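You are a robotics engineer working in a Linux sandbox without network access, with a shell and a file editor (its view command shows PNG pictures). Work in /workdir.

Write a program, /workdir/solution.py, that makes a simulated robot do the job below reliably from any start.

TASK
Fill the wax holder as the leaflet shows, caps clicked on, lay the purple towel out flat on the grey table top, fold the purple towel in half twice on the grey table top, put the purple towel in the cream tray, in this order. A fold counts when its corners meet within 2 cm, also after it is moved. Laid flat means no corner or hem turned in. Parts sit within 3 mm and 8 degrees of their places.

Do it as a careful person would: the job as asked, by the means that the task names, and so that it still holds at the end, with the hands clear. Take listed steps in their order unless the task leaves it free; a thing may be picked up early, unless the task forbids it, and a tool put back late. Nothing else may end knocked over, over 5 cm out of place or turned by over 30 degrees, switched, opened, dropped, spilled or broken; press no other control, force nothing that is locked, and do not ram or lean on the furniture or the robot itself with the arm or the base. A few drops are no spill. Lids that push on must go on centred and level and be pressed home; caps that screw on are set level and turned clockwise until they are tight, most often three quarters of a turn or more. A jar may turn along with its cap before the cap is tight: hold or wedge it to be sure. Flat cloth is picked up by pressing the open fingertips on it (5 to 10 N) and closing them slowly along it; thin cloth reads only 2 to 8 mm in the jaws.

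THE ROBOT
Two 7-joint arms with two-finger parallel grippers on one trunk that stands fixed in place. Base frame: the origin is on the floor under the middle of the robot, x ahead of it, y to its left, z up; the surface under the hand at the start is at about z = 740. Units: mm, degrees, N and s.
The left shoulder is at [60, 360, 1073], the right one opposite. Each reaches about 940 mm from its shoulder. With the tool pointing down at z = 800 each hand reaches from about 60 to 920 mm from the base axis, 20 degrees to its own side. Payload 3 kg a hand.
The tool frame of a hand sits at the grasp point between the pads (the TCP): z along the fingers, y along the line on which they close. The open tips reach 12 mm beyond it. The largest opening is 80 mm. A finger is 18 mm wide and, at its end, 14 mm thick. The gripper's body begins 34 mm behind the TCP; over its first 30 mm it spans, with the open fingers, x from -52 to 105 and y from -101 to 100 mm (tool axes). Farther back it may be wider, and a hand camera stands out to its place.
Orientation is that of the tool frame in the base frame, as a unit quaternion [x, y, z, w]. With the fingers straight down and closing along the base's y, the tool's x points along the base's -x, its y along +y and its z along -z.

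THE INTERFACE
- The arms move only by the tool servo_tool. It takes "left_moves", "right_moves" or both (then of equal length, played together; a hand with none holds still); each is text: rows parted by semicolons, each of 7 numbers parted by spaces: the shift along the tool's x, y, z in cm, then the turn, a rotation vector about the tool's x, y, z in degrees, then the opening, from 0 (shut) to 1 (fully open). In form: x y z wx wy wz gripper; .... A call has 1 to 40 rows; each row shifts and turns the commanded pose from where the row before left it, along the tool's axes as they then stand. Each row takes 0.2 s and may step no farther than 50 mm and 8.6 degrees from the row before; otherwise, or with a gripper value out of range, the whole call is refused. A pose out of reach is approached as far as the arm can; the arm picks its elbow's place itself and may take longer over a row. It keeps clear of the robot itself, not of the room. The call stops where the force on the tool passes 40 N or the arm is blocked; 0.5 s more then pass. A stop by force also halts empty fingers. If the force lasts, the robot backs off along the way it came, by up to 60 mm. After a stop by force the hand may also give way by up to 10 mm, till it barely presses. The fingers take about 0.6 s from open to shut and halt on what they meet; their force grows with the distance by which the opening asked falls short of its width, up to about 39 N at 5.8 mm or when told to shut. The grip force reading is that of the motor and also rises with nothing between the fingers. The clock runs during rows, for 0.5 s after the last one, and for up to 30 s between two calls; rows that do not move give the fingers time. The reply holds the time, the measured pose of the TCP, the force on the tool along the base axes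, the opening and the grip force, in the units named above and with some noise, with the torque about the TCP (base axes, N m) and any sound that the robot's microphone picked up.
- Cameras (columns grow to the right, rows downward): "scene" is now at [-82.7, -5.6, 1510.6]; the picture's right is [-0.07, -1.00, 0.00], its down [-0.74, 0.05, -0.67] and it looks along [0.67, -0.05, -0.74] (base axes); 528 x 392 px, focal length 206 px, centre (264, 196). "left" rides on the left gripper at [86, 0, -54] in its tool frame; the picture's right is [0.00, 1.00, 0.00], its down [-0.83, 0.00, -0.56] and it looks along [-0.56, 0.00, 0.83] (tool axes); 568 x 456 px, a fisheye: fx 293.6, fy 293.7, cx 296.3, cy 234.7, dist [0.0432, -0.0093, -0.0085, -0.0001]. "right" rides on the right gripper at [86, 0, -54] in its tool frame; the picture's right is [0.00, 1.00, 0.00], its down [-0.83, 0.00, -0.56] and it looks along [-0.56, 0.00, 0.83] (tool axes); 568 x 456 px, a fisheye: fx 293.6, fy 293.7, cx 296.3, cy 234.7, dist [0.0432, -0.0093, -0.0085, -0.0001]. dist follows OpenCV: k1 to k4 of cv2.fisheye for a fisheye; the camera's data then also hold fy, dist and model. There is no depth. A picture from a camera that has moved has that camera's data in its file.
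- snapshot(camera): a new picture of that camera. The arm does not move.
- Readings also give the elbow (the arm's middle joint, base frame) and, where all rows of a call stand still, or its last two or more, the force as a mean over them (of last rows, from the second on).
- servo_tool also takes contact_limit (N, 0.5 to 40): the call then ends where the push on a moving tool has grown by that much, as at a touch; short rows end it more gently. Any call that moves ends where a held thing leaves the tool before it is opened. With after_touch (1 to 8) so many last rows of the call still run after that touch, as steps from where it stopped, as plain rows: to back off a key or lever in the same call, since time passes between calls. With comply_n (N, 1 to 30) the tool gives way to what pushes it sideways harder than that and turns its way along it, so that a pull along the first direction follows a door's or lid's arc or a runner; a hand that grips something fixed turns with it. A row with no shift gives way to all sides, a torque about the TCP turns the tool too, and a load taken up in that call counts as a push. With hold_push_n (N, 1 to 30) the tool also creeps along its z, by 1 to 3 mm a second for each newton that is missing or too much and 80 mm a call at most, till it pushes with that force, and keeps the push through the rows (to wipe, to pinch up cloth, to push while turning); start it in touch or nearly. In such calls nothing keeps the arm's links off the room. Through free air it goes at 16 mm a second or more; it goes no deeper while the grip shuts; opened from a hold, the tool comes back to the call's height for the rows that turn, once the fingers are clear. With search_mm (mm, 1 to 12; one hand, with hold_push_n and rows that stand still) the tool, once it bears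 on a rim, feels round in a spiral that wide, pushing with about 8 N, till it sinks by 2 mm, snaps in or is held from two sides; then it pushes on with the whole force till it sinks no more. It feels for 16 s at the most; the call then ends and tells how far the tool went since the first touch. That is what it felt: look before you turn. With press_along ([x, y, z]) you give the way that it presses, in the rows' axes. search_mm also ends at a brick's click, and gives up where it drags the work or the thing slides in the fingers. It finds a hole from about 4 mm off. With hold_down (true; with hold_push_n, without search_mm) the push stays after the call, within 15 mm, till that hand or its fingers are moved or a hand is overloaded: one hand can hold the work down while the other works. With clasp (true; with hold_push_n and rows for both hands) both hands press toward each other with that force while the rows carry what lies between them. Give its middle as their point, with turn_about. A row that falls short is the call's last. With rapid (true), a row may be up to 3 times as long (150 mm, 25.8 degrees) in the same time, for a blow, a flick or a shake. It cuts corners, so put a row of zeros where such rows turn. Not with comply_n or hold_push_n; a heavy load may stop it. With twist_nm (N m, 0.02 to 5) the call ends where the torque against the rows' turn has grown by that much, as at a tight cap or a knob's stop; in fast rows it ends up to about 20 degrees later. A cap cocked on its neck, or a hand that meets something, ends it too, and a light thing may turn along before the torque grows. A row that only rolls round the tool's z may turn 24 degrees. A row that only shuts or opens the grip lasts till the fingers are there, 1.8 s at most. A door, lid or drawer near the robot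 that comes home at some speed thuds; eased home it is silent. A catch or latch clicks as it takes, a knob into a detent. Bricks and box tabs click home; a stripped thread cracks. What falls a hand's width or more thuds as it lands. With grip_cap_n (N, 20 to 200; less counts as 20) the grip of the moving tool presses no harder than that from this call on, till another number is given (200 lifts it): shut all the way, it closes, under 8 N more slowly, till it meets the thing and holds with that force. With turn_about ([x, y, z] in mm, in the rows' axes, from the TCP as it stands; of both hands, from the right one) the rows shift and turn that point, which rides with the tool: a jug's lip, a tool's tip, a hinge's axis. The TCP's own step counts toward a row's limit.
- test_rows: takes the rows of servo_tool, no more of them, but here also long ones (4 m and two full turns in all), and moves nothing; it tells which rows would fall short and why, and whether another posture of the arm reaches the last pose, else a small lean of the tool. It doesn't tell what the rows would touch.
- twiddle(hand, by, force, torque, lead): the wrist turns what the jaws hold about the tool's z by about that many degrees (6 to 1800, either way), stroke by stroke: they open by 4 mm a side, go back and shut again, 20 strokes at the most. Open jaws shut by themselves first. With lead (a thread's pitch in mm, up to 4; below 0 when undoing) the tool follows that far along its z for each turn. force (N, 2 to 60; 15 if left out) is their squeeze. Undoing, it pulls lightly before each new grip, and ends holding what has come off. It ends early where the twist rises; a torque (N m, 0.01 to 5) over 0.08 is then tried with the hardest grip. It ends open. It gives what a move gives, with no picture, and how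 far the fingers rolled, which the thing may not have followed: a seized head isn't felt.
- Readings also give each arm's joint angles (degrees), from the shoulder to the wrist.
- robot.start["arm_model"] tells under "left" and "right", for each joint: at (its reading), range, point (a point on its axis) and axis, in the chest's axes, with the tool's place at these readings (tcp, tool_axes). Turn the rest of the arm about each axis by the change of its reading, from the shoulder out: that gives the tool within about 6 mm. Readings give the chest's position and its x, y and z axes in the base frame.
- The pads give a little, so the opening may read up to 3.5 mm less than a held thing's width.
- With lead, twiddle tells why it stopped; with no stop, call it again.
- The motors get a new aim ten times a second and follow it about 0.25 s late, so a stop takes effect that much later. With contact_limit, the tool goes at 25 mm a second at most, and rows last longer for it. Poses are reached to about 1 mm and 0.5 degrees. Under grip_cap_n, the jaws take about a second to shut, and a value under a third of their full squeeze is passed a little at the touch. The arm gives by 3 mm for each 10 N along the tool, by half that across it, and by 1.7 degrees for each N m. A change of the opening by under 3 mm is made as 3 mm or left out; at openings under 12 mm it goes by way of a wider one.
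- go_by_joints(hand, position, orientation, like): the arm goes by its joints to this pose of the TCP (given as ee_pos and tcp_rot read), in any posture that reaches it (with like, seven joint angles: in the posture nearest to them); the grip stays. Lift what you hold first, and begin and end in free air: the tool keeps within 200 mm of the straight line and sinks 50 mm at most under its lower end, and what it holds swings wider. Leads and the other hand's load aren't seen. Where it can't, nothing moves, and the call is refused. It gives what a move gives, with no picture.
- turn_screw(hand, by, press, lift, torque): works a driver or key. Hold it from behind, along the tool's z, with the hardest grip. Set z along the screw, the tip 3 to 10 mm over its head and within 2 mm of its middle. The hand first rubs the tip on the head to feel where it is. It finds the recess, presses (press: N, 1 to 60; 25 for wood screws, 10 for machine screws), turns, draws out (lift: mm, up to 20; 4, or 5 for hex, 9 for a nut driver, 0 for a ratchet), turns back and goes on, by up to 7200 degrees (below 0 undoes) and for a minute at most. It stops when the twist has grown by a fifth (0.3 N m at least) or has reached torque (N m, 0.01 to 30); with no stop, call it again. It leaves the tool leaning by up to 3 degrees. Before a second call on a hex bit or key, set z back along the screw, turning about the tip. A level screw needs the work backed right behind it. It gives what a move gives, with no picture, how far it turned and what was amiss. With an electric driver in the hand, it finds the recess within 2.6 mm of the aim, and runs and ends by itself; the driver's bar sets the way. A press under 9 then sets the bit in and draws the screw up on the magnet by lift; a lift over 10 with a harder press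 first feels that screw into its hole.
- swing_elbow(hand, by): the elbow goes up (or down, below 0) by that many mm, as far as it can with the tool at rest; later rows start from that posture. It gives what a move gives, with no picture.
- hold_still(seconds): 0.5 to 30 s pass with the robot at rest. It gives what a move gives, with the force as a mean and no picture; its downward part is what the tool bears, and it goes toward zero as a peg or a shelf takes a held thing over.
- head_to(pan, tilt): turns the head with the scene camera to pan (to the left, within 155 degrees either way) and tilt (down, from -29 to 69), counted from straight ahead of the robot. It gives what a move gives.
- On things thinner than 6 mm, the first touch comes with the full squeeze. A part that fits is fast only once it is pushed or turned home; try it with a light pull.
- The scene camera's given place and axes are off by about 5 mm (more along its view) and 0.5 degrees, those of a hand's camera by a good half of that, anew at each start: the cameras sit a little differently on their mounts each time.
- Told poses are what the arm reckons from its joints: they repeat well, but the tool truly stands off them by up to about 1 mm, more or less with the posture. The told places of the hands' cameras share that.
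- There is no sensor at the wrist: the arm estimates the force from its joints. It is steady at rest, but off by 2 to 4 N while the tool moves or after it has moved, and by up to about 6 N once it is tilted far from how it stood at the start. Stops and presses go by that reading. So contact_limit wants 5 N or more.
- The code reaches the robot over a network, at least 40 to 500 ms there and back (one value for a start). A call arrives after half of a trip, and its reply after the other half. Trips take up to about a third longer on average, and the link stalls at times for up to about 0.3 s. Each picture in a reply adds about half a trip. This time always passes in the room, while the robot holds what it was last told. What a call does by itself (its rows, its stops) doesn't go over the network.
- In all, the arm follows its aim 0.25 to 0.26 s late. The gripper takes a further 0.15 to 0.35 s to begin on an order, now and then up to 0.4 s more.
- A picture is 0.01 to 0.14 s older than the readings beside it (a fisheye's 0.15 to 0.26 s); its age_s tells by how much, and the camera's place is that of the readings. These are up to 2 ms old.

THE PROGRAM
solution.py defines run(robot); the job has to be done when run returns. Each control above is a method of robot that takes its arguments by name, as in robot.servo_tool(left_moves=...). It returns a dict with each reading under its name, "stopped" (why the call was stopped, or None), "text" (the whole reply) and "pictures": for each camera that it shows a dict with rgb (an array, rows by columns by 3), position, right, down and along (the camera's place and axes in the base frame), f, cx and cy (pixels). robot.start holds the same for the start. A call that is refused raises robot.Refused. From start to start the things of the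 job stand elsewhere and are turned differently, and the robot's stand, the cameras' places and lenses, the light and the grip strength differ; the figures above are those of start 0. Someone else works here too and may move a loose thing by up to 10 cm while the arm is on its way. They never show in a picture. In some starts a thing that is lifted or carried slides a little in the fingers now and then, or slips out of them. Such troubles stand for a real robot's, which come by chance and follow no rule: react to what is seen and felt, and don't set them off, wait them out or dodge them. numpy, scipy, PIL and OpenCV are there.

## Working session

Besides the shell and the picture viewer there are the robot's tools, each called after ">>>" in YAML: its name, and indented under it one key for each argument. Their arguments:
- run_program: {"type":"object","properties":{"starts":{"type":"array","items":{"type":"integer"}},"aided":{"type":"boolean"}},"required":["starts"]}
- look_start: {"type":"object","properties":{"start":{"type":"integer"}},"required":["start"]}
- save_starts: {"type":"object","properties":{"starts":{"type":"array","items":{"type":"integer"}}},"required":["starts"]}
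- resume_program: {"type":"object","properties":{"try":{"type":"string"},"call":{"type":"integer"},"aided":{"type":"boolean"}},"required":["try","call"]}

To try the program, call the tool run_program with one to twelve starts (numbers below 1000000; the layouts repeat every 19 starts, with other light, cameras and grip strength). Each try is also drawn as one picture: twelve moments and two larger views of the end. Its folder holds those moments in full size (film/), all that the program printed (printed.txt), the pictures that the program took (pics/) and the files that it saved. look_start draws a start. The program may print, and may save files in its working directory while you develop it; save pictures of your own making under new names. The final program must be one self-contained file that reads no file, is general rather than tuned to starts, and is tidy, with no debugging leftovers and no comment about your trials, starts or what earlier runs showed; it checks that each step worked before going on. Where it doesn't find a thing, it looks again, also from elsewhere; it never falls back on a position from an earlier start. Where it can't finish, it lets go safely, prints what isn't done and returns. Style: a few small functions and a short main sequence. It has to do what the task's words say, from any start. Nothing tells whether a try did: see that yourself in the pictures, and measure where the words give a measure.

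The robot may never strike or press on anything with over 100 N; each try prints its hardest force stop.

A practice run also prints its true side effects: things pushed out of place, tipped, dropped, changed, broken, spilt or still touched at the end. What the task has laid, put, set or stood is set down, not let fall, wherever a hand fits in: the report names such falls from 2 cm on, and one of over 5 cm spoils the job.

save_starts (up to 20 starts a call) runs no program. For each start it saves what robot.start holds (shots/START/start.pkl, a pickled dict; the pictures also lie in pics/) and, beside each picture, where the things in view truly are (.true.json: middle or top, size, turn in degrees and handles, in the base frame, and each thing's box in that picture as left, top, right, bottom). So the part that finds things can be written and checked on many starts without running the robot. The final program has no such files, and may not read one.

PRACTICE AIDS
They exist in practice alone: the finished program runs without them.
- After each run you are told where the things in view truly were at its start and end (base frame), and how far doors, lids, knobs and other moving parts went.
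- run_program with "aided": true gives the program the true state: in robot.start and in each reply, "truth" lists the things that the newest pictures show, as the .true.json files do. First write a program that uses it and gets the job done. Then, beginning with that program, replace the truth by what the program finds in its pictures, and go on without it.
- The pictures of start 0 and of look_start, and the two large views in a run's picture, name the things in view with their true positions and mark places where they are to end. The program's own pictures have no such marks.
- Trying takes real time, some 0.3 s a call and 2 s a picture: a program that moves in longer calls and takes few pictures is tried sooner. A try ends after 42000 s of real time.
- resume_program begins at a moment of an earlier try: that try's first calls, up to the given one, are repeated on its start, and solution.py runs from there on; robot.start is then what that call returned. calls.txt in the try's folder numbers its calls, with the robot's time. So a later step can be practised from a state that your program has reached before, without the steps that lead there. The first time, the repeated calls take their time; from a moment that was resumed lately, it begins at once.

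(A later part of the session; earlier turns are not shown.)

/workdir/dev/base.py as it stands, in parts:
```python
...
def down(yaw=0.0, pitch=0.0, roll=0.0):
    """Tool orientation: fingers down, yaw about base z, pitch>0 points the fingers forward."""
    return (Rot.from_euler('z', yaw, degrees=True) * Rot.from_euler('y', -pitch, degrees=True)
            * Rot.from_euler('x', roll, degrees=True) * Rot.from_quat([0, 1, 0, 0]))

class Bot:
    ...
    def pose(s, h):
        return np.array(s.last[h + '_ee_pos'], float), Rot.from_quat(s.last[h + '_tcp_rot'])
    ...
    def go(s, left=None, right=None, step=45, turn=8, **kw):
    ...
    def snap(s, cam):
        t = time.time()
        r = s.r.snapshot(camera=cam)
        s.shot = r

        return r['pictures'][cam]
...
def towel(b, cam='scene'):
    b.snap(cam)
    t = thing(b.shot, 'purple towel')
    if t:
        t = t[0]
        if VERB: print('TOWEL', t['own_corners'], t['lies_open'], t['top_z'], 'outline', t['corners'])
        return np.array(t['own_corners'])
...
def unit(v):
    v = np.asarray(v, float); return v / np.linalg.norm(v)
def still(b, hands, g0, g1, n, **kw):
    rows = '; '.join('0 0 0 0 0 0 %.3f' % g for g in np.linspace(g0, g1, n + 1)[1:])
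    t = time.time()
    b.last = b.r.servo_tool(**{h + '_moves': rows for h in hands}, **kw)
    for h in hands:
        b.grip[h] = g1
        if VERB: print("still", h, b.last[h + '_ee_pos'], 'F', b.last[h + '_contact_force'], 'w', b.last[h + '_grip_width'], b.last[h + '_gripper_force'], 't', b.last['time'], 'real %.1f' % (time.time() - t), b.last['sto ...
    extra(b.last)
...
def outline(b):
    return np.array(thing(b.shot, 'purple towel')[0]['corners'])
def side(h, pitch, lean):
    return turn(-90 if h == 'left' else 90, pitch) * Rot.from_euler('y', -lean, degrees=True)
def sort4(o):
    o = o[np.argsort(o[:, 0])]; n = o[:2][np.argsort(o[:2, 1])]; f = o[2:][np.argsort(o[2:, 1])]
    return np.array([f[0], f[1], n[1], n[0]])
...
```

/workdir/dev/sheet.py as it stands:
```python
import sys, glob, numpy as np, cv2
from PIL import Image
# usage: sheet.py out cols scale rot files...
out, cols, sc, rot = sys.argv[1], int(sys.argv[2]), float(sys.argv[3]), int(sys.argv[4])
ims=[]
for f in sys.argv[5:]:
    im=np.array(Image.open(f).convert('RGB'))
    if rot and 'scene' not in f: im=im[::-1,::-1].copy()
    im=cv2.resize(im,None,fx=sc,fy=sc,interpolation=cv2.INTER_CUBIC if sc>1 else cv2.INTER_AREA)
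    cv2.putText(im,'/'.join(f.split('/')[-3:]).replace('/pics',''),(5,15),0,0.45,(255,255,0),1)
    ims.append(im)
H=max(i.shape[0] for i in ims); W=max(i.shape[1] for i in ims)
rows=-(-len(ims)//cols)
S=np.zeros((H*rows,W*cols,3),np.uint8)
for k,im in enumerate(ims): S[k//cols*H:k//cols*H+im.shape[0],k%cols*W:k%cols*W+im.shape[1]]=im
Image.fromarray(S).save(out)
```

```bash
cd /workdir && cat > dev/e10.py <<'EOF'
def run(robot):
    global VERB
    VERB = False
    b = Bot(robot)
    b.go(left=[([450, 300, 1000], down(0))], right=[([600, -150, 900], down(0))])
    for tau, w, d, push, shift in [(6, 48, 14, 8, 0), (10, 48, 14, 8, 0), (6, 60, 20, 10, 0), (8, 60, 22, 10, 1), (4, 48, 14, 14, 0), (15, 60, 20, 8, 1)]:
        c = towel(b, 'right')
        FR, FL, NL, NR = sort4(outline(b))
        u = unit((NR - FR) * [1, 1, 0]); v = np.array([u[1], -u[0], 0]); v *= np.sign(v[1])
        p = c[0] + 32 * u + d * v
        R0 = down(np.degrees(np.arctan2(v[1], v[0])) - 90)
        R = R0 * Rot.from_euler('x', -tau, degrees=True)
        assert R.apply([0, 0, 1]) @ v > 0
        z = 752 + (w / 2 + 14) * np.sin(np.radians(tau))
        b.go(right=[([p[0], p[1], 800], R, w / 80), ([p[0], p[1], z + 4], R, None, 4)])
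        still(b, ['right'], w / 80, w / 80, 4, hold_push_n=push)
        z0, tq = b.last['right_ee_pos'][2], b.last['right_ft_torque']
        P = b.pose('right')[0]
        n = 6; way = []
        for i in range(1, n + 1):
            ww = w * (1 - i / n)
            way.append((P + shift * v * (w - ww) / 2 - [0, 0, (w - ww) / 2 * np.sin(np.radians(tau)) + 2], R, ww / 80))
        b.go(right=way)
        s1 = b.last['stopped']
        still(b, ['right'], 0, 0, 2)
        w0, f0, F0, z1 = b.last['right_grip_width'], b.last['right_gripper_force'], b.last['right_contact_force'], b.last['right_ee_pos'][2]
        P = b.pose('right')[0]
        b.go(right=[([P[0], P[1], 805], R, 0)], step=20)
        c2 = towel(b, 'right'); Q = b.pose('right')[0]
        w1, f1 = b.last['right_grip_width'], b.last['right_gripper_force']
        q = P + v * np.clip(-195 - c[0][1], -10, 20)
        b.go(right=[([q[0], q[1], 768], R, 0), (None, None, .4), (None, None, .4), ([q[0], q[1], 830], R, .4)], step=20)
        c3 = towel(b, 'right')
        print('tau %d w %d d %d push %d shift %d | z exp %.1f got %.1f tq %s | %s closed z %.1f w %.1f f %.0f F %s | lifted w %.1f f %.0f lower %s upper %s | after lower %s upper %s' % (tau, w, d, push, shift, z, z0, tq, s1, z1, w0, f0, F0, w1, f1, (c2[0] - Q).round(), (c2[3] - Q).round(), c3[0], c3[3]))
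EOF
cat dev/base.py dev/e10.py > solution.py
```

```text
(no output)
```

>>> resume_program:
  try: "runs/011_start0"
  call: 58
  aided: true

```text
start 0: the program ran to its end; ended at 150 s after 55 calls; force stops 3, the hardest at 61 N; side effects: wx tray was pushed out of place; wx towel is still touched; picture: runs/015_start0/film.png
truly, at the start (base frame, mm): wooden holder middle [481.0, 319.0, 757.0], turned -90.0 degrees; yellow wax cartridge middle [759.0, 122.0, 800.0], turned 152.0 degrees; pink wax cartridge middle [592.0, 348.0, 800.0], turned -95.0 degrees; green oil bottle middle [751.0, 357.0, 788.0], turned -103.0 degrees; blue talc shaker middle [667.0, 192.0, 780.0], turned 85.0 degrees; cartridge cap middle [614.0, 282.0, 753.0], turned -4.0 degrees; cartridge cap middle [600.0, 142.0, 753.0], turned -19.0 degrees; talc cap middle [625.0, 460.0, 748.0], turned -159.0 degrees; purple towel middle [575.0, -109.0, 766.0], its own corners [[517.0, -181.0, 743.0], [609.0, -105.0, 742.0], [653.0, 21.0, 756.0], [438.0, -98.0, 744.0]], 27% lying open; grey table top top [760.0, -50.0, 740.0], turned -90.0 degrees; cream tray inside top [565.0, -385.0, 744.0], turned -90.0 degrees; cream tray middle [565.0, -385.0, 754.0], turned -90.0 degrees; waxing leaflet middle [933.0, 91.0, 873.0], turned -82.0 degrees
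truly, at the end (base frame, mm): wooden holder middle [481.0, 319.0, 757.0], turned -90.0 degrees; yellow wax cartridge middle [759.0, 122.0, 800.0], turned 152.0 degrees; pink wax cartridge middle [592.0, 348.0, 800.0], turned -95.0 degrees; green oil bottle middle [751.0, 357.0, 788.0], turned -103.0 degrees; blue talc shaker middle [667.0, 192.0, 780.0], turned 85.0 degrees; cartridge cap middle [614.0, 282.0, 753.0], turned -4.0 degrees; cartridge cap middle [600.0, 142.0, 753.0], turned -19.0 degrees; talc cap middle [625.0, 460.0, 748.0], turned -159.0 degrees; purple towel middle [610.0, -70.0, 756.0], its own corners [[677.0, -160.0, 835.0], [702.0, 36.0, 743.0], [707.0, 28.0, 752.0], [673.0, -140.0, 837.0]], 31% lying open; grey table top top [760.0, -50.0, 740.0], turned -90.0 degrees; cream tray inside top [570.0, -258.0, 744.0], turned -97.0 degrees; cream tray middle [570.0, -258.0, 754.0], turned -97.0 degrees; waxing leaflet middle [933.0, 91.0, 873.0], turned -82.0 degrees
tau 6 w 48 d 14 push 8 shift 0 | z exp 756.0 got 755.9 tq [0.06, -0.05, 0.15] | None closed z 756.6 w 10.5 f 38 F [-3.4, 4.8, 15.9] | lifted w 10.2 f 36 lower [ 28. -12. -14.] upper [ 35. -16.   6.] | after lower [ 675. -215.  743.] upper [ 684. -211.  750.]
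tau 10 w 48 d 14 push 8 shift 0 | z exp 758.6 got 758.1 tq [-0.3, -0.07, 0.04] | stopped in row 3 (right hand): the force on the tool passed its limit at 52 N (the readings are from after the stop); the commanded pose is now the measured one closed z 757.5 w 9.9 f 38 F [-0.6, 1.2, 3.8] | lifted w 9.6 f 37 lower [ 24. -14. -15.] upper [ 21. -14.  11.] | after lower [ 680. -242.  743.] upper [ 688. -236.  746.]
tau 6 w 60 d 20 push 10 shift 0 | z exp 756.6 got 760.0 tq [-0.05, -0.14, -0.01] | None closed z 757.9 w 10.2 f 36 F [-0.3, 0.4, 6.9] | lifted w 8.7 f 31 lower [ 30.  -8. -15.] upper [ 33. -13.   2.] | after lower [ 681. -268.  743.] upper [ 690. -258.  746.]
tau 8 w 60 d 22 push 10 shift 1 | z exp 758.1 got 784.1 tq [-0.2, -0.05, 0.05] | None closed z 780.6 w 4.3 f 39 F [0.3, -4.3, 12.4] | lifted w 4.0 f 39 lower [ 26.  -6. -41.] upper [ 31. -20. -17.] | after lower [ 685. -225.  743.] upper [ 694. -230.  774.]
tau 4 w 48 d 14 push 14 shift 0 | z exp 754.7 got 758.7 tq [0.15, -0.18, -0.08] | None closed z 758.7 w 10.2 f 39 F [-0.3, 2.1, 19.1] | lifted w 9.6 f 39 lower [34. -1. -6.] upper [33. 12. 26.] | after lower [ 691. -206.  773.] upper [ 699. -187.  803.]
tau 15 w 60 d 20 push 8 shift 1 | z exp 763.4 got 766.7 tq [-0.21, -0.13, 0.17] | None closed z 761.4 w 13.6 f 40 F [-2.9, -5.9, 16.2] | lifted w 11.2 f 39 lower [ 29. -14.  13.] upper [33.  7. 37.] | after lower [ 677. -160.  835.] upper [ 673. -140.  837.]
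```

```bash
cd /workdir && cat > dev/layouts.py <<'EOF'
import json,glob,numpy as np
for s in range(19):
    T={}
    for c in ('scene','left','right'):
        for t in json.load(open(f'shots/{s}/pics/000_{c}.true.json'))['things']:
            k=t['name']
            if k=='cartridge cap': k+=str(t['centre'][:2])
            T[k]=t
    tb=T['grey table top']['top']; h=T.get('wooden holder'); l=T.get('waxing leaflet'); w=T['purple towel']
    f=lambda t: '(%d,%d,%d)'%(t['centre'][0],t['centre'][1],t['yaw']) if t else None
    print(s,'front',tb[0]-365,'ty',tb[1],'tyaw',T['grey table top']['yaw'],'tray',f(T.get('cream tray')),'hold',f(h),'leaf',f(l),'tw',w['own_corners'][2][:2],w['own_corners'][3][:2])
    print('    ',' '.join(k[:6]+f(t) for k,t in T.items() if 'cartridge' in k or 'bottle' in k or 'talc' in k))
EOF
python3 dev/layouts.py
```

```text
0 front 395.0 ty -50.0 tyaw -90.0 tray (565,-385,-90) hold (481,319,-90) leaf (933,91,-82) tw [653.0, 21.0] [438.0, -98.0]
     yellow(759,122,152) pink w(592,348,-95) green (751,357,-103) blue t(667,192,85) cartri(614,282,-4) cartri(600,142,-19) talc c(625,460,-159)
1 front 495.0 ty 0.0 tyaw -90.0 tray (665,-335,-90) hold (591,407,95) leaf None tw [817.0, 75.0] [561.0, 55.0]
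     yellow(832,237,-114) pink w(695,198,-141) green (686,539,-173) blue t(603,151,142) cartri(750,394,105) cartri(776,322,-27) talc c(920,232,107)
2 front 195.0 ty -50.0 tyaw -90.0 tray None hold (316,310,-102) leaf (789,75,-94) tw [477.0, 33.0] [260.0, -73.0]
     yellow(580,12,-19) pink w(520,346,45) green (302,458,22) blue t(502,137,127) cartri(447,420,-33) cartri(296,116,-75) talc c(617,130,-87)
3 front 445.0 ty 0.0 tyaw -90.0 tray (615,-335,-90) hold (683,332,180) leaf None tw [741.0, 82.0] [500.0, 17.0]
     yellow(648,213,64) pink w(575,416,74) green (639,540,-2) blue t(744,202,-41) cartri(826,215,-140) cartri(563,169,-81) talc c(824,387,146)
4 front 445.0 ty -100.0 tyaw -90.0 tray (615,-435,-90) hold (592,266,142) leaf None tw [703.0, 32.0] [521.0, -140.0]
     yellow(572,105,-87) pink w(636,99,-173) green (639,435,152) blue t(881,86,-55) cartri(744,124,27) cartri(737,258,-62) talc c(808,297,152)
5 front 345.0 ty -150.0 tyaw -90.0 tray (515,-485,-90) hold (491,291,-64) leaf (907,-22,-90) tw [636.0, -62.0] [418.0, -161.0]
     yellow(608,157,-6) pink w(742,61,-97) green (549,69,17) blue t(415,141,-137) cartri(674,78,-85) cartri(629,361,85) talc c(809,328,-159)
6 front 295.0 ty 50.0 tyaw -90.0 tray (465,-285,-90) hold (366,387,-90) leaf (859,170,-88) tw [585.0, 123.0] [338.0, 65.0]
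     yellow(550,378,96) pink w(376,239,179) green (644,166,165) blue t(367,534,45) cartri(543,235,-35) cartri(698,281,116) talc c(543,552,67)
7 front 495.0 ty -50.0 tyaw -90.0 tray (665,-385,-90) hold (638,472,-167) leaf None tw [847.0, 23.0] [601.0, -16.0]
     yellow(511,270,-77) pink w(659,192,-125) green (852,309,-42) blue t(593,312,118) cartri(702,127,-168) cartri(799,241,-105) talc c(775,166,130)
8 front 495.0 ty -50.0 tyaw -90.0 tray (665,-385,-90) hold (625,269,163) leaf None tw [747.0, 62.0] [556.0, -68.0]
     yellow(762,199,17) pink w(770,124,64) green (787,475,-71) blue t(633,405,47) cartri(747,306,80) cartri(918,273,3) talc c(586,77,122)
9 front 445.0 ty 0.0 tyaw -90.0 tray (615,-335,-90) hold (532,317,-85) leaf None tw [689.0, 87.0] [513.0, -77.0]
     yellow(759,289,142) pink w(768,413,97) green (670,381,-42) blue t(837,435,13) cartri(742,218,90) cartri(592,473,45) talc c(677,279,131)
10 front 395.0 ty -100.0 tyaw -90.0 tray (565,-435,-90) hold (466,228,-91) leaf None tw [730.0, 3.0] [501.0, -79.0]
     yellow(664,169,115) pink w(787,-27,60) green (708,306,12) blue t(788,180,107) cartri(775,341,7) cartri(634,371,-155) talc c(796,106,49)
11 front 445.0 ty 50.0 tyaw -90.0 tray (615,-285,-90) hold (577,380,74) leaf None tw [686.0, 141.0] [466.0, 31.0]
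     yellow(858,294,-14) pink w(631,234,77) green (624,553,77) blue t(530,542,-76) cartri(865,204,161) cartri(693,381,106) talc c(780,394,-166)
12 front 295.0 ty -50.0 tyaw -90.0 tray (465,-385,-90) hold (448,165,-1) leaf (808,13,-91) tw [603.0, 44.0] [366.0, -45.0]
     yellow(567,313,-175) pink w(760,365,-33) green (639,441,-133) blue t(692,276,-173) cartri(809,297,166) cartri(625,125,-76) talc c(446,298,98)
13 front 395.0 ty -100.0 tyaw -90.0 tray (565,-435,-90) hold (492,270,-67) leaf None tw [696.0, -17.0] [454.0, -90.0]
     yellow(788,397,38) pink w(626,200,-89) green (683,386,30) blue t(759,37,-96) cartri(618,69,160) cartri(684,127,-116) talc c(700,275,158)
14 front 445.0 ty 0.0 tyaw -90.0 tray (615,-335,-90) hold (586,277,114) leaf None tw [796.0, 65.0] [555.0, -4.0]
     yellow(762,263,-47) pink w(824,202,-55) green (738,435,-162) blue t(825,86,164) cartri(727,370,-108) cartri(829,363,154) talc c(831,450,-161)
15 front 295.0 ty 0.0 tyaw -90.0 tray (465,-335,-90) hold (488,534,6) leaf None tw [652.0, 86.0] [416.0, -2.0]
     yellow(601,156,95) pink w(708,178,-56) green (731,299,-90) blue t(507,294,-31) cartri(448,148,111) cartri(724,395,7) talc c(371,171,47)
16 front 395.0 ty -100.0 tyaw -90.0 tray (565,-435,-90) hold (491,331,-71) leaf None tw [697.0, -21.0] [467.0, -140.0]
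     yellow(765,-27,-46) pink w(678,119,151) green (637,177,-101) blue t(662,259,113) cartri(716,429,-41) cartri(477,-1,-114) talc c(708,345,-82)
17 front 295.0 ty 50.0 tyaw -90.0 tray (465,-285,-90) hold (390,395,-79) leaf None tw [543.0, 165.0] [302.0, 89.0]
     yellow(565,429,37) pink w(734,272,18) green (482,533,157) blue t(638,353,-110) cartri(445,213,32) cartri(586,519,112) talc c(606,244,23)
18 front 445.0 ty 0.0 tyaw -90.0 tray None hold (529,262,-86) leaf None tw [758.0, 114.0] [535.0, 13.0]
     yellow(725,295,51) pink w(637,276,171) green (719,203,-92) blue t(617,386,29) cartri(560,499,79) cartri(807,380,153) talc c(819,246,23)
```

```bash
cd /workdir && cat > dev/e11.py <<'EOF'
def scoop(b, aims, w, tau, push=8):
    z = 752 + (w / 2 + 14) * np.sin(np.radians(tau))
    b.go(**{h: [([p[0], p[1], 840], R, w / 80), ([p[0], p[1], 790], R), ([p[0], p[1], z + 4], R, None, 4)] for h, (p, R) in aims.items()})
    still(b, list(aims), w / 80, w / 80, 4, hold_push_n=push)
    b.go(**{h: [(b.pose(h)[0] - [0, 0, w * i / 12 * np.sin(np.radians(tau)) + 1], R, w / 80 * (1 - i / 6)) for i in range(1, 7)] for h, (p, R) in aims.items()})
    still(b, list(aims), 0, 0, 2)
def run(robot):
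    b = Bot(robot)
    towel(b, 'right')
    FR, FL, NL, NR = o = sort4(outline(b)); m = o.mean(0)
    v = unit(((FL + NL) - (FR + NR)) * [1, 1, 0])
    yaw = np.degrees(np.arctan2(v[1], v[0])) - 90
    b.go(left=[([450, 280, 950], down(-50, 10))], right=[([m[0], m[1], 850], down(yaw), 1), ([m[0], m[1], 785], down(yaw)), ([m[0], m[1], 762], down(yaw), None, 3)])
    still(b, ['right'], 1, 1, 3, hold_push_n=4)
    z = b.pose('right')[0][2]
    b.go(right=[([580, -50, z], down(99))], turn=6, hold_push_n=4)
    b.go(right=[([580, -50, 850], down(99)), ([560, -50, 950], down(0, -20), 1)])
    towel(b, 'right')
    FR, FL, NL, NR = o = sort4(outline(b))
    ay = 28; T = 6; L = 8
    u = unit((NL - NR) * [1, 1, 0])
    pl = NL + [14, 0, 0] - ay * u; pr = NR + [14, 0, 0] + ay * u
    b.go(left=[([pl[0], pl[1] + 60, 900], side('left', T, L))], right=[([pr[0], pr[1] - 60, 900], side('right', T, L))])
    scoop(b, {'left': (pl, side('left', T, L)), 'right': (pr, side('right', T, L))}, 48, T)
    def both(pts, **kw):
        b.go(left=[([p[0], p[2], p[4]], side('left', p[5], L), p[6]) for p in pts], right=[([p[1], p[3], p[4]], side('right', p[5], L), p[6]) for p in pts], **kw)
    yl, yr = pl[1], pr[1]; x0 = pl[0] - 60
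    towel(b, 'left'); b.snap('right')
    both([(pl[0], pr[0], yl, yr, 778, T, 0), (x0, x0, yl, yr, 778, T, 0)], step=15)
    towel(b, 'left'); b.snap('right')
    FR, FL, NL, NR = o = sort4(outline(b))
    Xl, Xr = FL[0] - 34, FR[0] - 34
    pts = []
    for a in np.linspace(0, 1, 9)[1:]:
        pts.append((x0 + (Xl - x0) * a, x0 + (Xr - x0) * a, yl + a * (FL[1] - ay - yl), yr + a * (FR[1] + ay - yr), 778 + 10 * a + 85 * np.sin(np.pi * a), T - (T + 15) * a, 0))
    both(pts[:5], step=15); towel(b, 'left'); b.snap('scene')
    both(pts[5:], step=15); towel(b, 'left'); b.snap('right'); b.snap('scene')
    still(b, ['left', 'right'], 0, 0.5, 1)
    towel(b, 'left')
    p = pts[-1]
    both([(p[0] + 15, p[1] + 15, p[2], p[3], 850, -15, .5)], step=15)
    b.go(left=[([470, 220, 950], down(-50, 10), 1)], right=[([590, -70, 900], down(0, -20), 1)])
    towel(b, 'right'); b.snap('left')
EOF
cat dev/base.py dev/e11.py > solution.py
```

```text
(no output)
```

>>> resume_program:
  try: "runs/011_start0"
  call: 58
  aided: true

```text
start 0: the program ran to its end; ended at 114 s after 29 calls; force stops 1, the hardest at 50 N; side effects: none; picture: runs/016_start0/film.png
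truly, at the start (base frame, mm): wooden holder middle [481.0, 319.0, 757.0], turned -90.0 degrees; yellow wax cartridge middle [759.0, 122.0, 800.0], turned 152.0 degrees; pink wax cartridge middle [592.0, 348.0, 800.0], turned -95.0 degrees; green oil bottle middle [751.0, 357.0, 788.0], turned -103.0 degrees; blue talc shaker middle [667.0, 192.0, 780.0], turned 85.0 degrees; cartridge cap middle [614.0, 282.0, 753.0], turned -4.0 degrees; cartridge cap middle [600.0, 142.0, 753.0], turned -19.0 degrees; talc cap middle [625.0, 460.0, 748.0], turned -159.0 degrees; purple towel middle [575.0, -109.0, 766.0], its own corners [[517.0, -181.0, 743.0], [609.0, -105.0, 742.0], [653.0, 21.0, 756.0], [438.0, -98.0, 744.0]], 27% lying open; grey table top top [760.0, -50.0, 740.0], turned -90.0 degrees; cream tray inside top [565.0, -385.0, 744.0], turned -90.0 degrees; cream tray middle [565.0, -385.0, 754.0], turned -90.0 degrees; waxing leaflet middle [933.0, 91.0, 873.0], turned -82.0 degrees
truly, at the end (base frame, mm): wooden holder middle [481.0, 319.0, 757.0], turned -90.0 degrees; yellow wax cartridge middle [759.0, 122.0, 800.0], turned 152.0 degrees; pink wax cartridge middle [592.0, 348.0, 800.0], turned -95.0 degrees; green oil bottle middle [751.0, 357.0, 788.0], turned -103.0 degrees; blue talc shaker middle [667.0, 192.0, 780.0], turned 85.0 degrees; cartridge cap middle [614.0, 282.0, 753.0], turned -4.0 degrees; cartridge cap middle [600.0, 142.0, 753.0], turned -19.0 degrees; talc cap middle [625.0, 460.0, 748.0], turned -159.0 degrees; purple towel middle [594.0, -47.0, 753.0], its own corners [[669.0, 46.0, 743.0], [646.0, 47.0, 769.0], [682.0, 41.0, 754.0], [659.0, 57.0, 751.0]], 28% lying open; grey table top top [760.0, -50.0, 740.0], turned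 -90.0 degrees; cream tray inside top [565.0, -385.0, 744.0], turned -90.0 degrees; cream tray middle [565.0, -385.0, 754.0], turned -90.0 degrees; waxing leaflet middle [933.0, 91.0, 873.0], turned -82.0 degrees
0]] 0.46 767.0 outline [[723.0, 41.0, 757.0], [463.0, 63.0, 745.0], [440.0, -140.0, 747.0], [705.0, -166.0, 755.0]]
go left n 6 aim [398.4  30.1 778. ] at [397.7, 30.6, 775.7] F [0.4, -4.3, 0.2] w 4.7 38.8 t 100.5 real 5.3 None []
go right n 6 aim [ 398.4 -117.1  778. ] at [397.9, -117.2, 775.8] F [0.9, 2.7, -0.9] w 10.5 35.3 t 100.5 real 5.3 None []
TOWEL [[669.0, 46.0, 743.0], [393.0, 55.0, 767.0], [389.0, 52.0, 768.0], [659.0, 55.0, 756.0]] 0.47 783.0 outline [[669.0, 46.0, 743.0], [401.0, 66.0, 762.0], [394.0, -142.0, 766.0], [658.0, -152.0, 755.0]]
go left n 16 aim [546.3  22.5 862.8] at [546.4, 23.5, 862.2] F [-0.8, -1.2, 0.7] w 4.7 38.8 t 104.5 real 11.0 None []
go right n 16 aim [ 539.4 -122.   862.8] at [539.6, -122.8, 862.6] F [-1.3, 1.4, 0.7] w 10.5 35.6 t 104.5 real 11.0 None []
TOWEL [[669.0, 46.0, 743.0], [540.0, 48.0, 856.0], [537.0, 45.0, 858.0], [659.0, 55.0, 756.0]] 0.29 870.0 outline [[669.0, 46.0, 743.0], [503.0, 55.0, 747.0], [508.0, -150.0, 762.0], [658.0, -153.0, 755.0]]
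go left n 9 aim [635.  18. 788.] at [634.1, 17.5, 787.7] F [-1.4, -0.6, 1.2] w 4.7 39.4 t 107.1 real 9.1 None []
go right n 9 aim [ 624. -125.  788.] at [624.0, -124.7, 788.9] F [-1.0, -0.3, 1.6] w 10.5 35.1 t 107.1 real 9.1 None []
TOWEL [[669.0, 46.0, 743.0], [629.0, 40.0, 781.0], [624.0, 40.0, 785.0], [660.0, 56.0, 753.0]] 0.26 795.0 outline [[659.0, -152.0, 755.0], [660.0, 56.0, 753.0], [522.0, 55.0, 750.0], [522.0, -151.0, 755.0]]
still left [634.1, 17.5, 787.6] F [-0.9, -0.3, 0.6] w 39.7 0.1 t 108.6 real 3.8 None
still right [623.7, -124.8, 787.9] F [-1.1, -0.9, 0.2] w 40.6 0.1 t 108.6 real 3.8 None
TOWEL [[669.0, 46.0, 743.0], [636.0, 43.0, 781.0], [630.0, 36.0, 796.0], [659.0, 56.0, 753.0]] 0.26 800.0 outline [[669.0, 46.0, 743.0], [521.0, 55.0, 748.0], [519.0, -150.0, 753.0], [658.0, -152.0, 755.0]]
go left n 5 aim [650.  18. 850.] at [650.6, 18.1, 849.9] F [-0.6, -0.4, 0.2] w 39.7 0.0 t 110.3 real 3.1 None []
go right n 5 aim [ 639. -125.  850.] at [639.1, -124.6, 850.1] F [0.2, -1.2, -0.8] w 40.6 0.0 t 110.3 real 3.1 None []
go left n 12 aim [470. 220. 950.] at [469.8, 219.1, 952.0] F [-1.3, -0.2, 0.3] w 79.7 0.1 t 113.3 real 1.3 None []
go right n 12 aim [590. -70. 900.] at [590.1, -70.3, 899.7] F [-0.9, -1.6, -1.2] w 80.0 0.0 t 113.3 real 1.3 None []
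TOWEL [[669.0, 46.0, 743.0], [646.0, 47.0, 769.0], [682.0, 41.0, 754.0], [659.0, 57.0, 751.0]] 0.28 783.0 outline [[682.0, 41.0, 754.0], [522.0, 55.0, 748.0], [519.0, -150.0, 753.0], [659.0, -152.0, 754.0]]
```

```bash
cd /workdir && cut -c1-250 runs/016_start0/printed.txt | head -30; ls runs/016_start0/pics; python3 dev/sheet.py dev/a.png 3 0.9 1 $(ls runs/016_start0/pics/*_left.png runs/016_start0/pics/*_right.png | sort | tail -12)
```

```text
TOWEL [[670.0, -195.0, 743.0], [660.0, 101.0, 743.0], [659.0, 103.0, 752.0], [677.0, -192.0, 757.0]] 0.51 758.0 outline [[677.0, -192.0, 757.0], [659.0, 103.0, 752.0], [454.0, 95.0, 745.0], [472.0, -200.0, 758.0]]
go left n 8 aim [450. 280. 950.] at [449.3, 279.2, 950.3] F [-0.5, -1.3, 0.0] w 79.7 0.1 t 78.5 real 1.6 None []
go right n 8 aim [565.5 -48.5 762. ] at [566.1, -48.2, 762.7] F [-0.4, -0.4, 1.1] w 80.0 0.1 t 78.5 real 1.6 None []
still right [566.2, -48.4, 761.0] F [-0.5, -1.5, 1.9] w 80.0 0.0 t 79.7 real 1.9 None
go right n 16 aim [580. -50. 761.] at [580.1, -49.4, 759.6] F [0.3, 0.4, 4.5] w 79.7 0.0 t 83.5 real 8.9 None []
go right n 16 aim [560. -50. 950.] at [560.7, -50.0, 948.5] F [-0.4, -0.4, -0.4] w 80.0 0.1 t 87.3 real 3.5 None []
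TOWEL [[737.0, 33.0, 743.0], [450.0, 59.0, 743.0], [447.0, 58.0, 752.0], [734.0, 41.0, 758.0]] 0.49 760.0 outline [[734.0, 41.0, 758.0], [447.0, 58.0, 752.0], [428.0, -145.0, 744.0], [709.0, -163.0, 757.0]]
go left n 12 aim [458.4  90.1 900. ] at [457.9, 90.3, 900.1] F [-2.1, 0.0, -0.4] w 79.7 0.0 t 90.4 real 1.3 None []
go right n 12 aim [ 444.6 -177.1  900. ] at [444.9, -177.9, 900.9] F [-0.2, -0.4, 0.2] w 80.0 0.0 t 90.4 real 1.3 None []
go left n 8 aim [458.4  30.1 760. ] at [458.0, 30.5, 760.4] F [-0.7, 0.7, 0.7] w 47.7 0.1 t 92.7 real 1.8 None []
go right n 8 aim [ 444.6 -117.1  760. ] at [443.7, -116.0, 759.7] F [-0.2, -0.3, 0.1] w 48.0 0.0 t 92.7 real 1.8 None []
still left [458.4, 29.8, 757.6] F [-1.7, 1.7, 7.5] w 47.4 0.0 t 94.0 real 2.5 None
still right [443.9, -116.0, 756.9] F [-1.4, -1.6, 7.5] w 48.0 0.2 t 94.0 real 2.5 None
go left n 6 aim [458.4  29.8 754.1] at [458.4, 29.2, 757.8] F [-2.0, 1.7, 4.4] w 31.6 0.4 t 95.3 real 2.3 stopped in row 2 (right hand): the force on the tool passed its limit at 50 N (the readings are from after the stop); the commanded pose is now 
go right n 6 aim [ 443.9 -116.   753.4] at [443.8, -115.9, 757.0] F [-1.3, -0.1, 4.6] w 32.2 0.3 t 95.3 real 2.3 stopped in row 2 (right hand): the force on the tool passed its limit at 50 N (the readings are from after the stop); the commanded pose 
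still left [459.5, 27.8, 759.3] F [0.5, -3.2, 5.6] w 4.7 39.0 t 98.5 real 8.1 None
still right [444.5, -115.6, 758.2] F [0.8, 0.7, 5.9] w 10.5 36.2 t 98.5 real 8.1 None
TOWEL [[728.0, 32.0, 743.0], [454.0, 51.0, 750.0], [451.0, 49.0, 752.0], [723.0, 41.0, 757.0]] 0.46 767.0 outline [[723.0, 41.0, 757.0], [463.0, 63.0, 745.0], [440.0, -140.0, 747.0], [705.0, -166.0, 755.0]]
go left n 6 aim [398.4  30.1 778. ] at [397.7, 30.6, 775.7] F [0.4, -4.3, 0.2] w 4.7 38.8 t 100.5 real 5.3 None []
go right n 6 aim [ 398.4 -117.1  778. ] at [397.9, -117.2, 775.8] F [0.9, 2.7, -0.9] w 10.5 35.3 t 100.5 real 5.3 None []
TOWEL [[669.0, 46.0, 743.0], [393.0, 55.0, 767.0], [389.0, 52.0, 768.0], [659.0, 55.0, 756.0]] 0.47 783.0 outline [[669.0, 46.0, 743.0], [401.0, 66.0, 762.0], [394.0, -142.0, 766.0], [658.0, -152.0, 755.0]]
go left n 16 aim [546.3  22.5 862.8] at [546.4, 23.5, 862.2] F [-0.8, -1.2, 0.7] w 4.7 38.8 t 104.5 real 11.0 None []
go right n 16 aim [ 539.4 -122.   862.8] at [539.6, -122.8, 862.6] F [-1.3, 1.4, 0.7] w 10.5 35.6 t 104.5 real 11.0 None []
TOWEL [[669.0, 46.0, 743.0], [540.0, 48.0, 856.0], [537.0, 45.0, 858.0], [659.0, 55.0, 756.0]] 0.29 870.0 outline [[669.0, 46.0, 743.0], [503.0, 55.0, 747.0], [508.0, -150.0, 762.0], [658.0, -153.0, 755.0]]
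go left n 9 aim [635.  18. 788.] at [634.1, 17.5, 787.7] F [-1.4, -0.6, 1.2] w 4.7 39.4 t 107.1 real 9.1 None []
go right n 9 aim [ 624. -125.  788.] at [624.0, -124.7, 788.9] F [-1.0, -0.3, 1.6] w 10.5 35.1 t 107.1 real 9.1 None []
TOWEL [[669.0, 46.0, 743.0], [629.0, 40.0, 781.0], [624.0, 40.0, 785.0], [660.0, 56.0, 753.0]] 0.26 795.0 outline [[659.0, -152.0, 755.0], [660.0, 56.0, 753.0], [522.0, 55.0, 750.0], [522.0, -151.0, 755.0]]
still left [634.1, 17.5, 787.6] F [-0.9, -0.3, 0.6] w 39.7 0.1 t 108.6 real 3.8 None
still right [623.7, -124.8, 787.9] F [-1.1, -0.9, 0.2] w 40.6 0.1 t 108.6 real 3.8 None
TOWEL [[669.0, 46.0, 743.0], [636.0, 43.0, 781.0], [630.0, 36.0, 796.0], [659.0, 56.0, 753.0]] 0.26 800.0 outline [[669.0, 46.0, 743.0], [521.0, 55.0, 748.0], [519.0, -150.0, 753.0], [658.0, -152.0, 755.0]]
075_left.json
075_left.png
076_right.json
076_right.png
082_right.json
082_right.png
090_left.json
090_left.png
091_right.json
091_right.png
093_left.json
093_left.png
094_right.json
094_right.png
097_left.json
097_left.png
098_scene.json
098_scene.png
100_left.json
100_left.png
101_right.json
101_right.png
102_scene.json
102_scene.png
104_left.json
104_left.png
108_right.json
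108_right.png
109_left.json
109_left.png
```

View /workdir/dev/a.png

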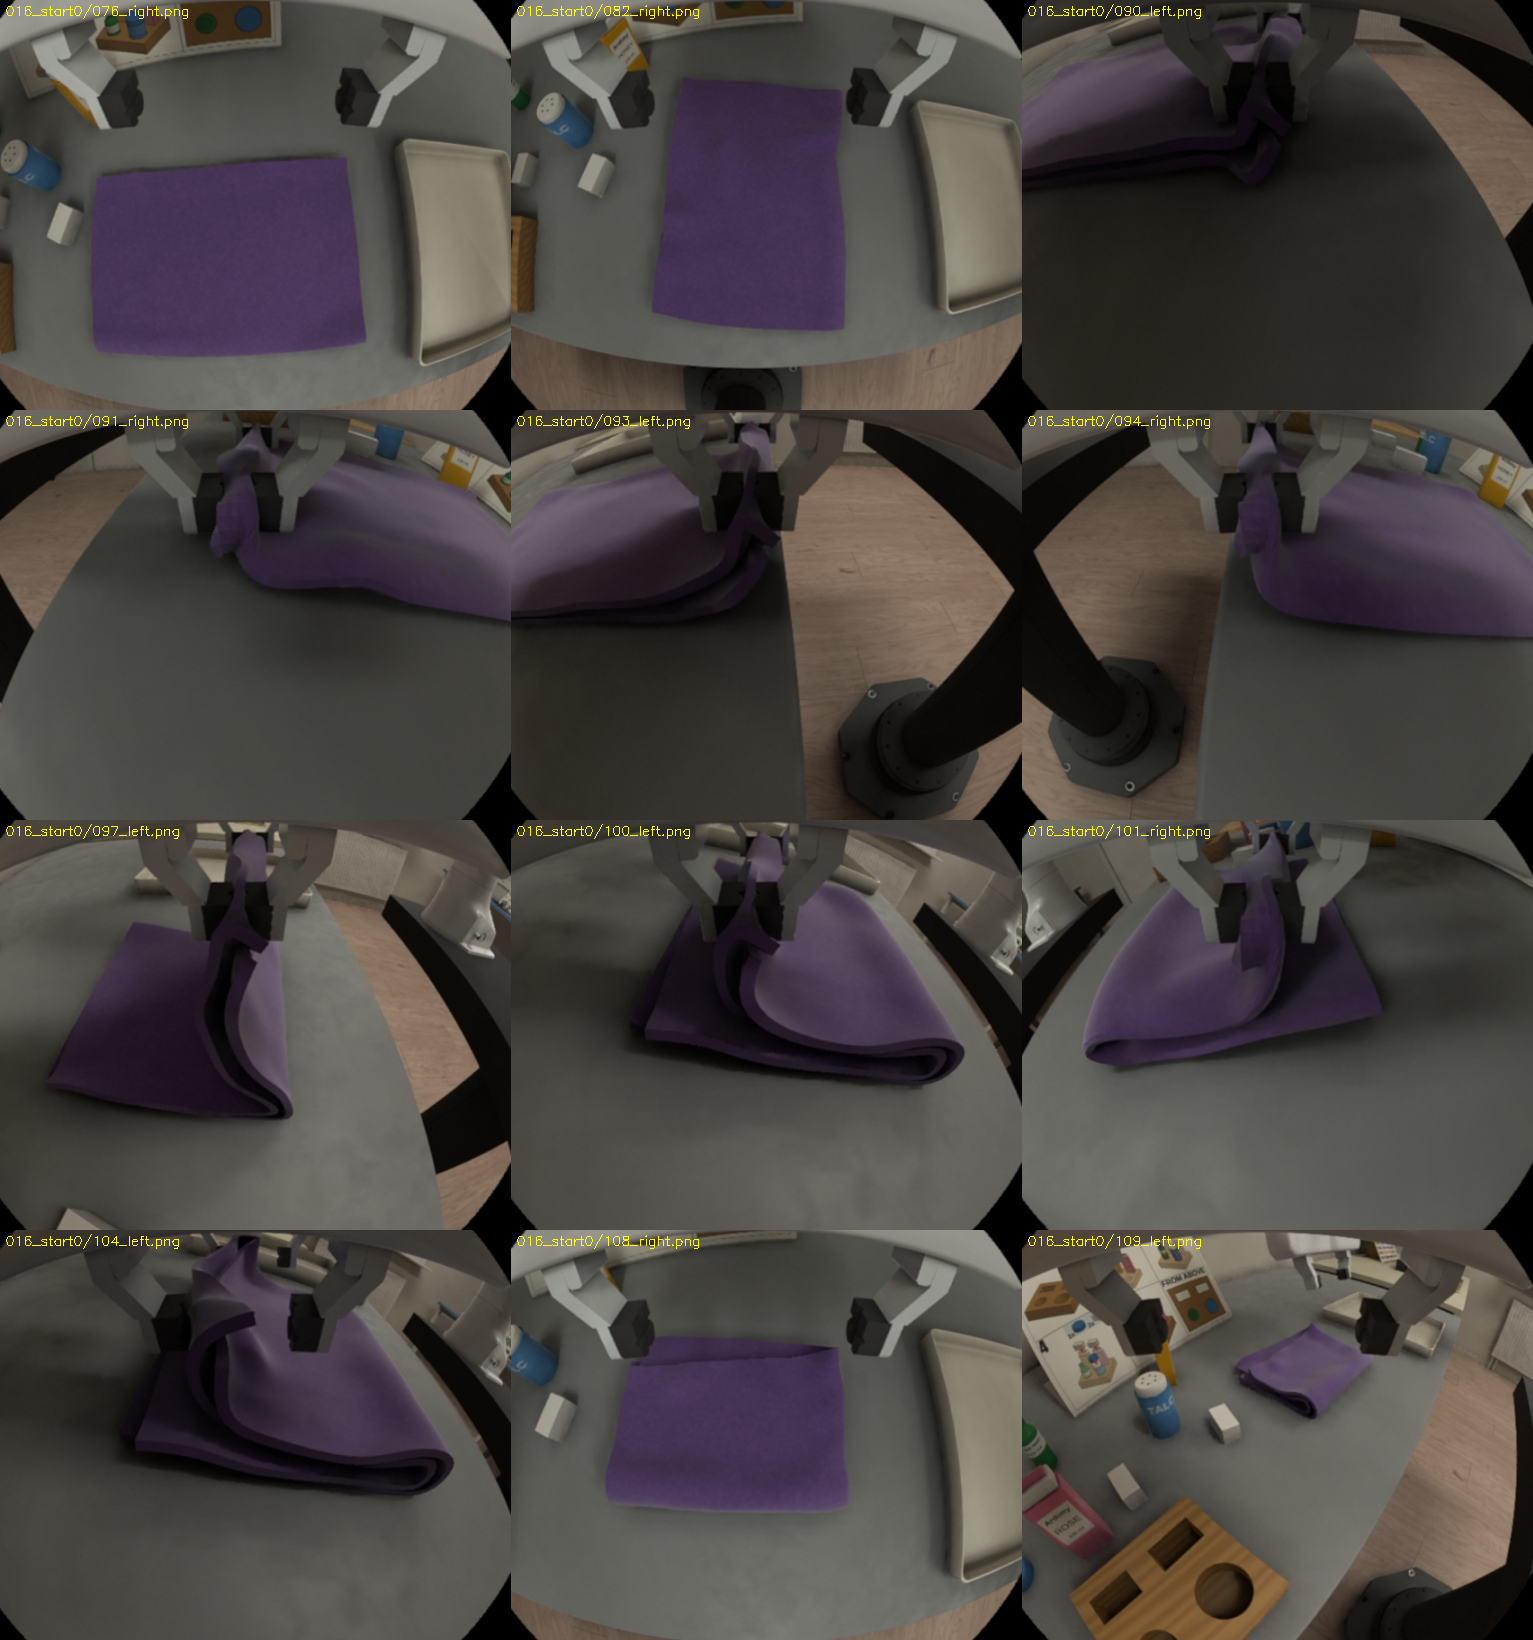

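```bash
cd /workdir && cat > dev/e12.py <<'EOF'
def run_no():
    import os
    return int(os.getcwd().split('/')[-1].split('_')[0])
def scoop(b, aims, w, tau, push=8):
    z = 752 + (w / 2 + 14) * np.sin(np.radians(tau))
    b.go(**{h: [([p[0], p[1], 840], R, w / 80), ([p[0], p[1], 790], R), ([p[0], p[1], z + 4], R, None, 4)] for h, (p, R) in aims.items()})
    still(b, list(aims), w / 80, w / 80, 4, hold_push_n=push)
    for k in range(3):
        still(b, list(aims), w / 80, 0, 1, hold_push_n=push)
        if not b.last['stopped']: break
def run(robot):
    b = Bot(robot)
    T, L, W, D, push, endp, short = [(6, 0, 48, 14, 8, -15, 34), (9, 3, 48, 14, 8, -35, 30), (6, 3, 44, 10, 12, 0, 30)][(run_no() - 17) % 3]
    towel(b, 'right')
    FR, FL, NL, NR = o = sort4(outline(b))
    ay = 28
    u = unit((NL - NR) * [1, 1, 0])
    pl = NL + [D, 0, 0] - ay * u; pr = NR + [D, 0, 0] + ay * u
    b.go(left=[([pl[0], pl[1] + 60, 900], side('left', T, L))], right=[([pr[0], pr[1] - 60, 900], side('right', T, L))])
    scoop(b, {'left': (pl, side('left', T, L)), 'right': (pr, side('right', T, L))}, W, T, push)
    def both(pts, **kw):
        b.go(left=[([p[0], p[2], p[4]], side('left', p[5], L), p[6]) for p in pts], right=[([p[1], p[3], p[4]], side('right', p[5], L), p[6]) for p in pts], **kw)
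    yl, yr = pl[1], pr[1]; x0 = pl[0] - 60
    towel(b, 'left'); b.snap('right')
    both([(pl[0], pr[0], yl, yr, 778, T, 0), (x0, x0, yl, yr, 778, T, 0)], step=15)
    c = towel(b, 'left'); b.snap('right')
    FR, FL, NL, NR = o = sort4(outline(b))
    FL = (c[0] + c[3]) / 2
    Xl, Xr = FL[0] - short, FR[0] - short
    pts = []
    for a in np.linspace(0, 1, 9)[1:]:
        pts.append((x0 + (Xl - x0) * a, x0 + (Xr - x0) * a, yl + a * (FL[1] - ay - yl), yr + a * (FR[1] + ay - yr), 778 + 10 * a + 85 * np.sin(np.pi * a), T + (endp - T) * a, 0))
    both(pts, step=15); towel(b, 'left'); b.snap('right')
    still(b, ['left', 'right'], 0, 0.6, 1)
    towel(b, 'left')
    p = pts[-1]
    both([(p[0] + 30, p[1] + 30, p[2], p[3], 850, endp, .6)], step=15)
    towel(b, 'left')
EOF
cat dev/base.py dev/e12.py > solution.py
```

```text
(no output)
```

>>> resume_program:
  try: "runs/016_start0"
  call: 82
  aided: true

```text
start 0: the program ran to its end; ended at 129 s after 17 calls; force stops 1, the hardest at 50 N; side effects: none; picture: runs/017_start0/film.png
truly, at the start (base frame, mm): wooden holder middle [481.0, 319.0, 757.0], turned -90.0 degrees; yellow wax cartridge middle [759.0, 122.0, 800.0], turned 152.0 degrees; pink wax cartridge middle [592.0, 348.0, 800.0], turned -95.0 degrees; green oil bottle middle [751.0, 357.0, 788.0], turned -103.0 degrees; blue talc shaker middle [667.0, 192.0, 780.0], turned 85.0 degrees; cartridge cap middle [614.0, 282.0, 753.0], turned -4.0 degrees; cartridge cap middle [600.0, 142.0, 753.0], turned -19.0 degrees; talc cap middle [625.0, 460.0, 748.0], turned -159.0 degrees; purple towel middle [575.0, -109.0, 766.0], its own corners [[517.0, -181.0, 743.0], [609.0, -105.0, 742.0], [653.0, 21.0, 756.0],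 [438.0, -98.0, 744.0]], 27% lying open; grey table top top [760.0, -50.0, 740.0], turned -90.0 degrees; cream tray inside top [565.0, -385.0, 744.0], turned -90.0 degrees; cream tray middle [565.0, -385.0, 754.0], turned -90.0 degrees; waxing leaflet middle [933.0, 91.0, 873.0], turned -82.0 degrees
truly, at the end (base frame, mm): wooden holder middle [481.0, 319.0, 757.0], turned -90.0 degrees; yellow wax cartridge middle [759.0, 122.0, 800.0], turned 152.0 degrees; pink wax cartridge middle [592.0, 348.0, 800.0], turned -95.0 degrees; green oil bottle middle [751.0, 357.0, 788.0], turned -103.0 degrees; blue talc shaker middle [667.0, 192.0, 780.0], turned 85.0 degrees; cartridge cap middle [614.0, 282.0, 753.0], turned -4.0 degrees; cartridge cap middle [600.0, 142.0, 753.0], turned -19.0 degrees; talc cap middle [625.0, 460.0, 748.0], turned -159.0 degrees; purple towel middle [540.0, -48.0, 766.0], its own corners [[552.0, 46.0, 743.0], [532.0, 48.0, 757.0], [560.0, 44.0, 743.0], [541.0, 56.0, 748.0]], 16% lying open; grey table top top [760.0, -50.0, 740.0], turned -90.0 degrees; cream tray inside top [565.0, -385.0, 744.0], turned -90.0 degrees; cream tray middle [565.0, -385.0, 754.0], turned -90.0 degrees; waxing leaflet middle [933.0, 91.0, 873.0], turned -82.0 degrees
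8 aim [534.7  27.  760. ] at [536.1, 26.0, 762.5] F [-3.6, 1.3, 6.2] w 47.4 0.1 t 113.0 real 3.5 None []
go right n 8 aim [ 533.3 -122.   760. ] at [533.9, -121.3, 761.7] F [-2.1, -0.9, 5.6] w 48.4 0.1 t 113.0 real 3.5 None []
still left [536.2, 25.8, 762.1] F [-3.7, 0.7, 6.6] w 47.4 0.1 t 114.4 real 3.6 None
still right [534.0, -121.4, 761.3] F [-2.4, -0.3, 7.3] w 48.4 0.0 t 114.4 real 3.6 None
still left [536.9, 25.2, 762.9] F [-1.1, -0.8, 10.2] w 9.6 38.9 t 117.4 real 15.5 None
still right [534.7, -120.5, 764.0] F [-1.1, -0.5, 8.2] w 11.8 34.7 t 117.4 real 15.5 None
TOWEL [[658.0, 46.0, 743.0], [627.0, 50.0, 769.0], [667.0, 43.0, 752.0], [648.0, 56.0, 750.0]] 0.24 789.0 outline [[649.0, -152.0, 756.0], [667.0, 43.0, 752.0], [530.0, 53.0, 761.0], [527.0, -146.0, 742.0]]
go left n 6 aim [474.7  27.  778. ] at [473.8, 26.9, 773.8] F [1.1, -4.4, -0.3] w 9.3 38.1 t 119.4 real 10.4 None []
go right n 6 aim [ 474.7 -122.   778. ] at [473.6, -122.0, 775.3] F [0.4, 2.6, 1.3] w 9.9 26.9 t 119.4 real 10.4 None []
TOWEL [[594.0, 47.0, 743.0], [563.0, 51.0, 769.0], [603.0, 44.0, 752.0], [584.0, 58.0, 750.0]] 0.24 788.0 outline [[588.0, -151.0, 756.0], [603.0, 44.0, 752.0], [467.0, 55.0, 771.0], [469.0, -147.0, 753.0]]
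go left n 17 aim [555.   24.5 788. ] at [554.9, 24.4, 789.4] F [-0.5, -2.4, 2.9] w 9.0 36.6 t 124.1 real 21.2 None []
go right n 17 aim [ 554. -123.  788.] at [554.7, -123.3, 791.0] F [-1.8, 1.7, 8.2] w 9.9 26.5 t 124.1 real 21.2 None []
TOWEL [[558.0, 45.0, 742.0], [537.0, 47.0, 755.0], [567.0, 41.0, 744.0], [547.0, 54.0, 745.0]] 0.13 806.0 outline [[567.0, -148.0, 772.0], [572.0, 43.0, 760.0], [498.0, 45.0, 763.0], [503.0, -150.0, 757.0]]
still left [553.9, 25.0, 788.2] F [-0.3, -0.3, -0.1] w 48.0 0.1 t 127.2 real 13.1 None
still right [553.6, -122.7, 793.8] F [-0.8, -0.7, -0.3] w 48.0 0.1 t 127.2 real 13.1 None
TOWEL [[552.0, 45.0, 743.0], [531.0, 47.0, 758.0], [561.0, 43.0, 744.0], [541.0, 55.0, 748.0]] 0.15 813.0 outline [[575.0, -140.0, 760.0], [576.0, 50.0, 786.0], [485.0, 45.0, 754.0], [497.0, -151.0, 756.0]]
go left n 5 aim [585.   24.5 850. ] at [584.9, 24.7, 849.4] F [0.3, -0.9, -1.0] w 48.0 0.0 t 128.8 real 4.3 None []
go right n 5 aim [ 584. -123.  850.] at [583.3, -124.6, 843.7] F [-0.4, -1.4, -0.1] w 48.0 0.1 t 128.8 real 4.3 None []
TOWEL [[552.0, 46.0, 743.0], [532.0, 48.0, 757.0], [560.0, 44.0, 743.0], [541.0, 56.0, 748.0]] 0.16 813.0 outline [[571.0, -147.0, 782.0], [585.0, 50.0, 769.0], [487.0, 46.0, 756.0], [503.0, -151.0, 759.0]]
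```

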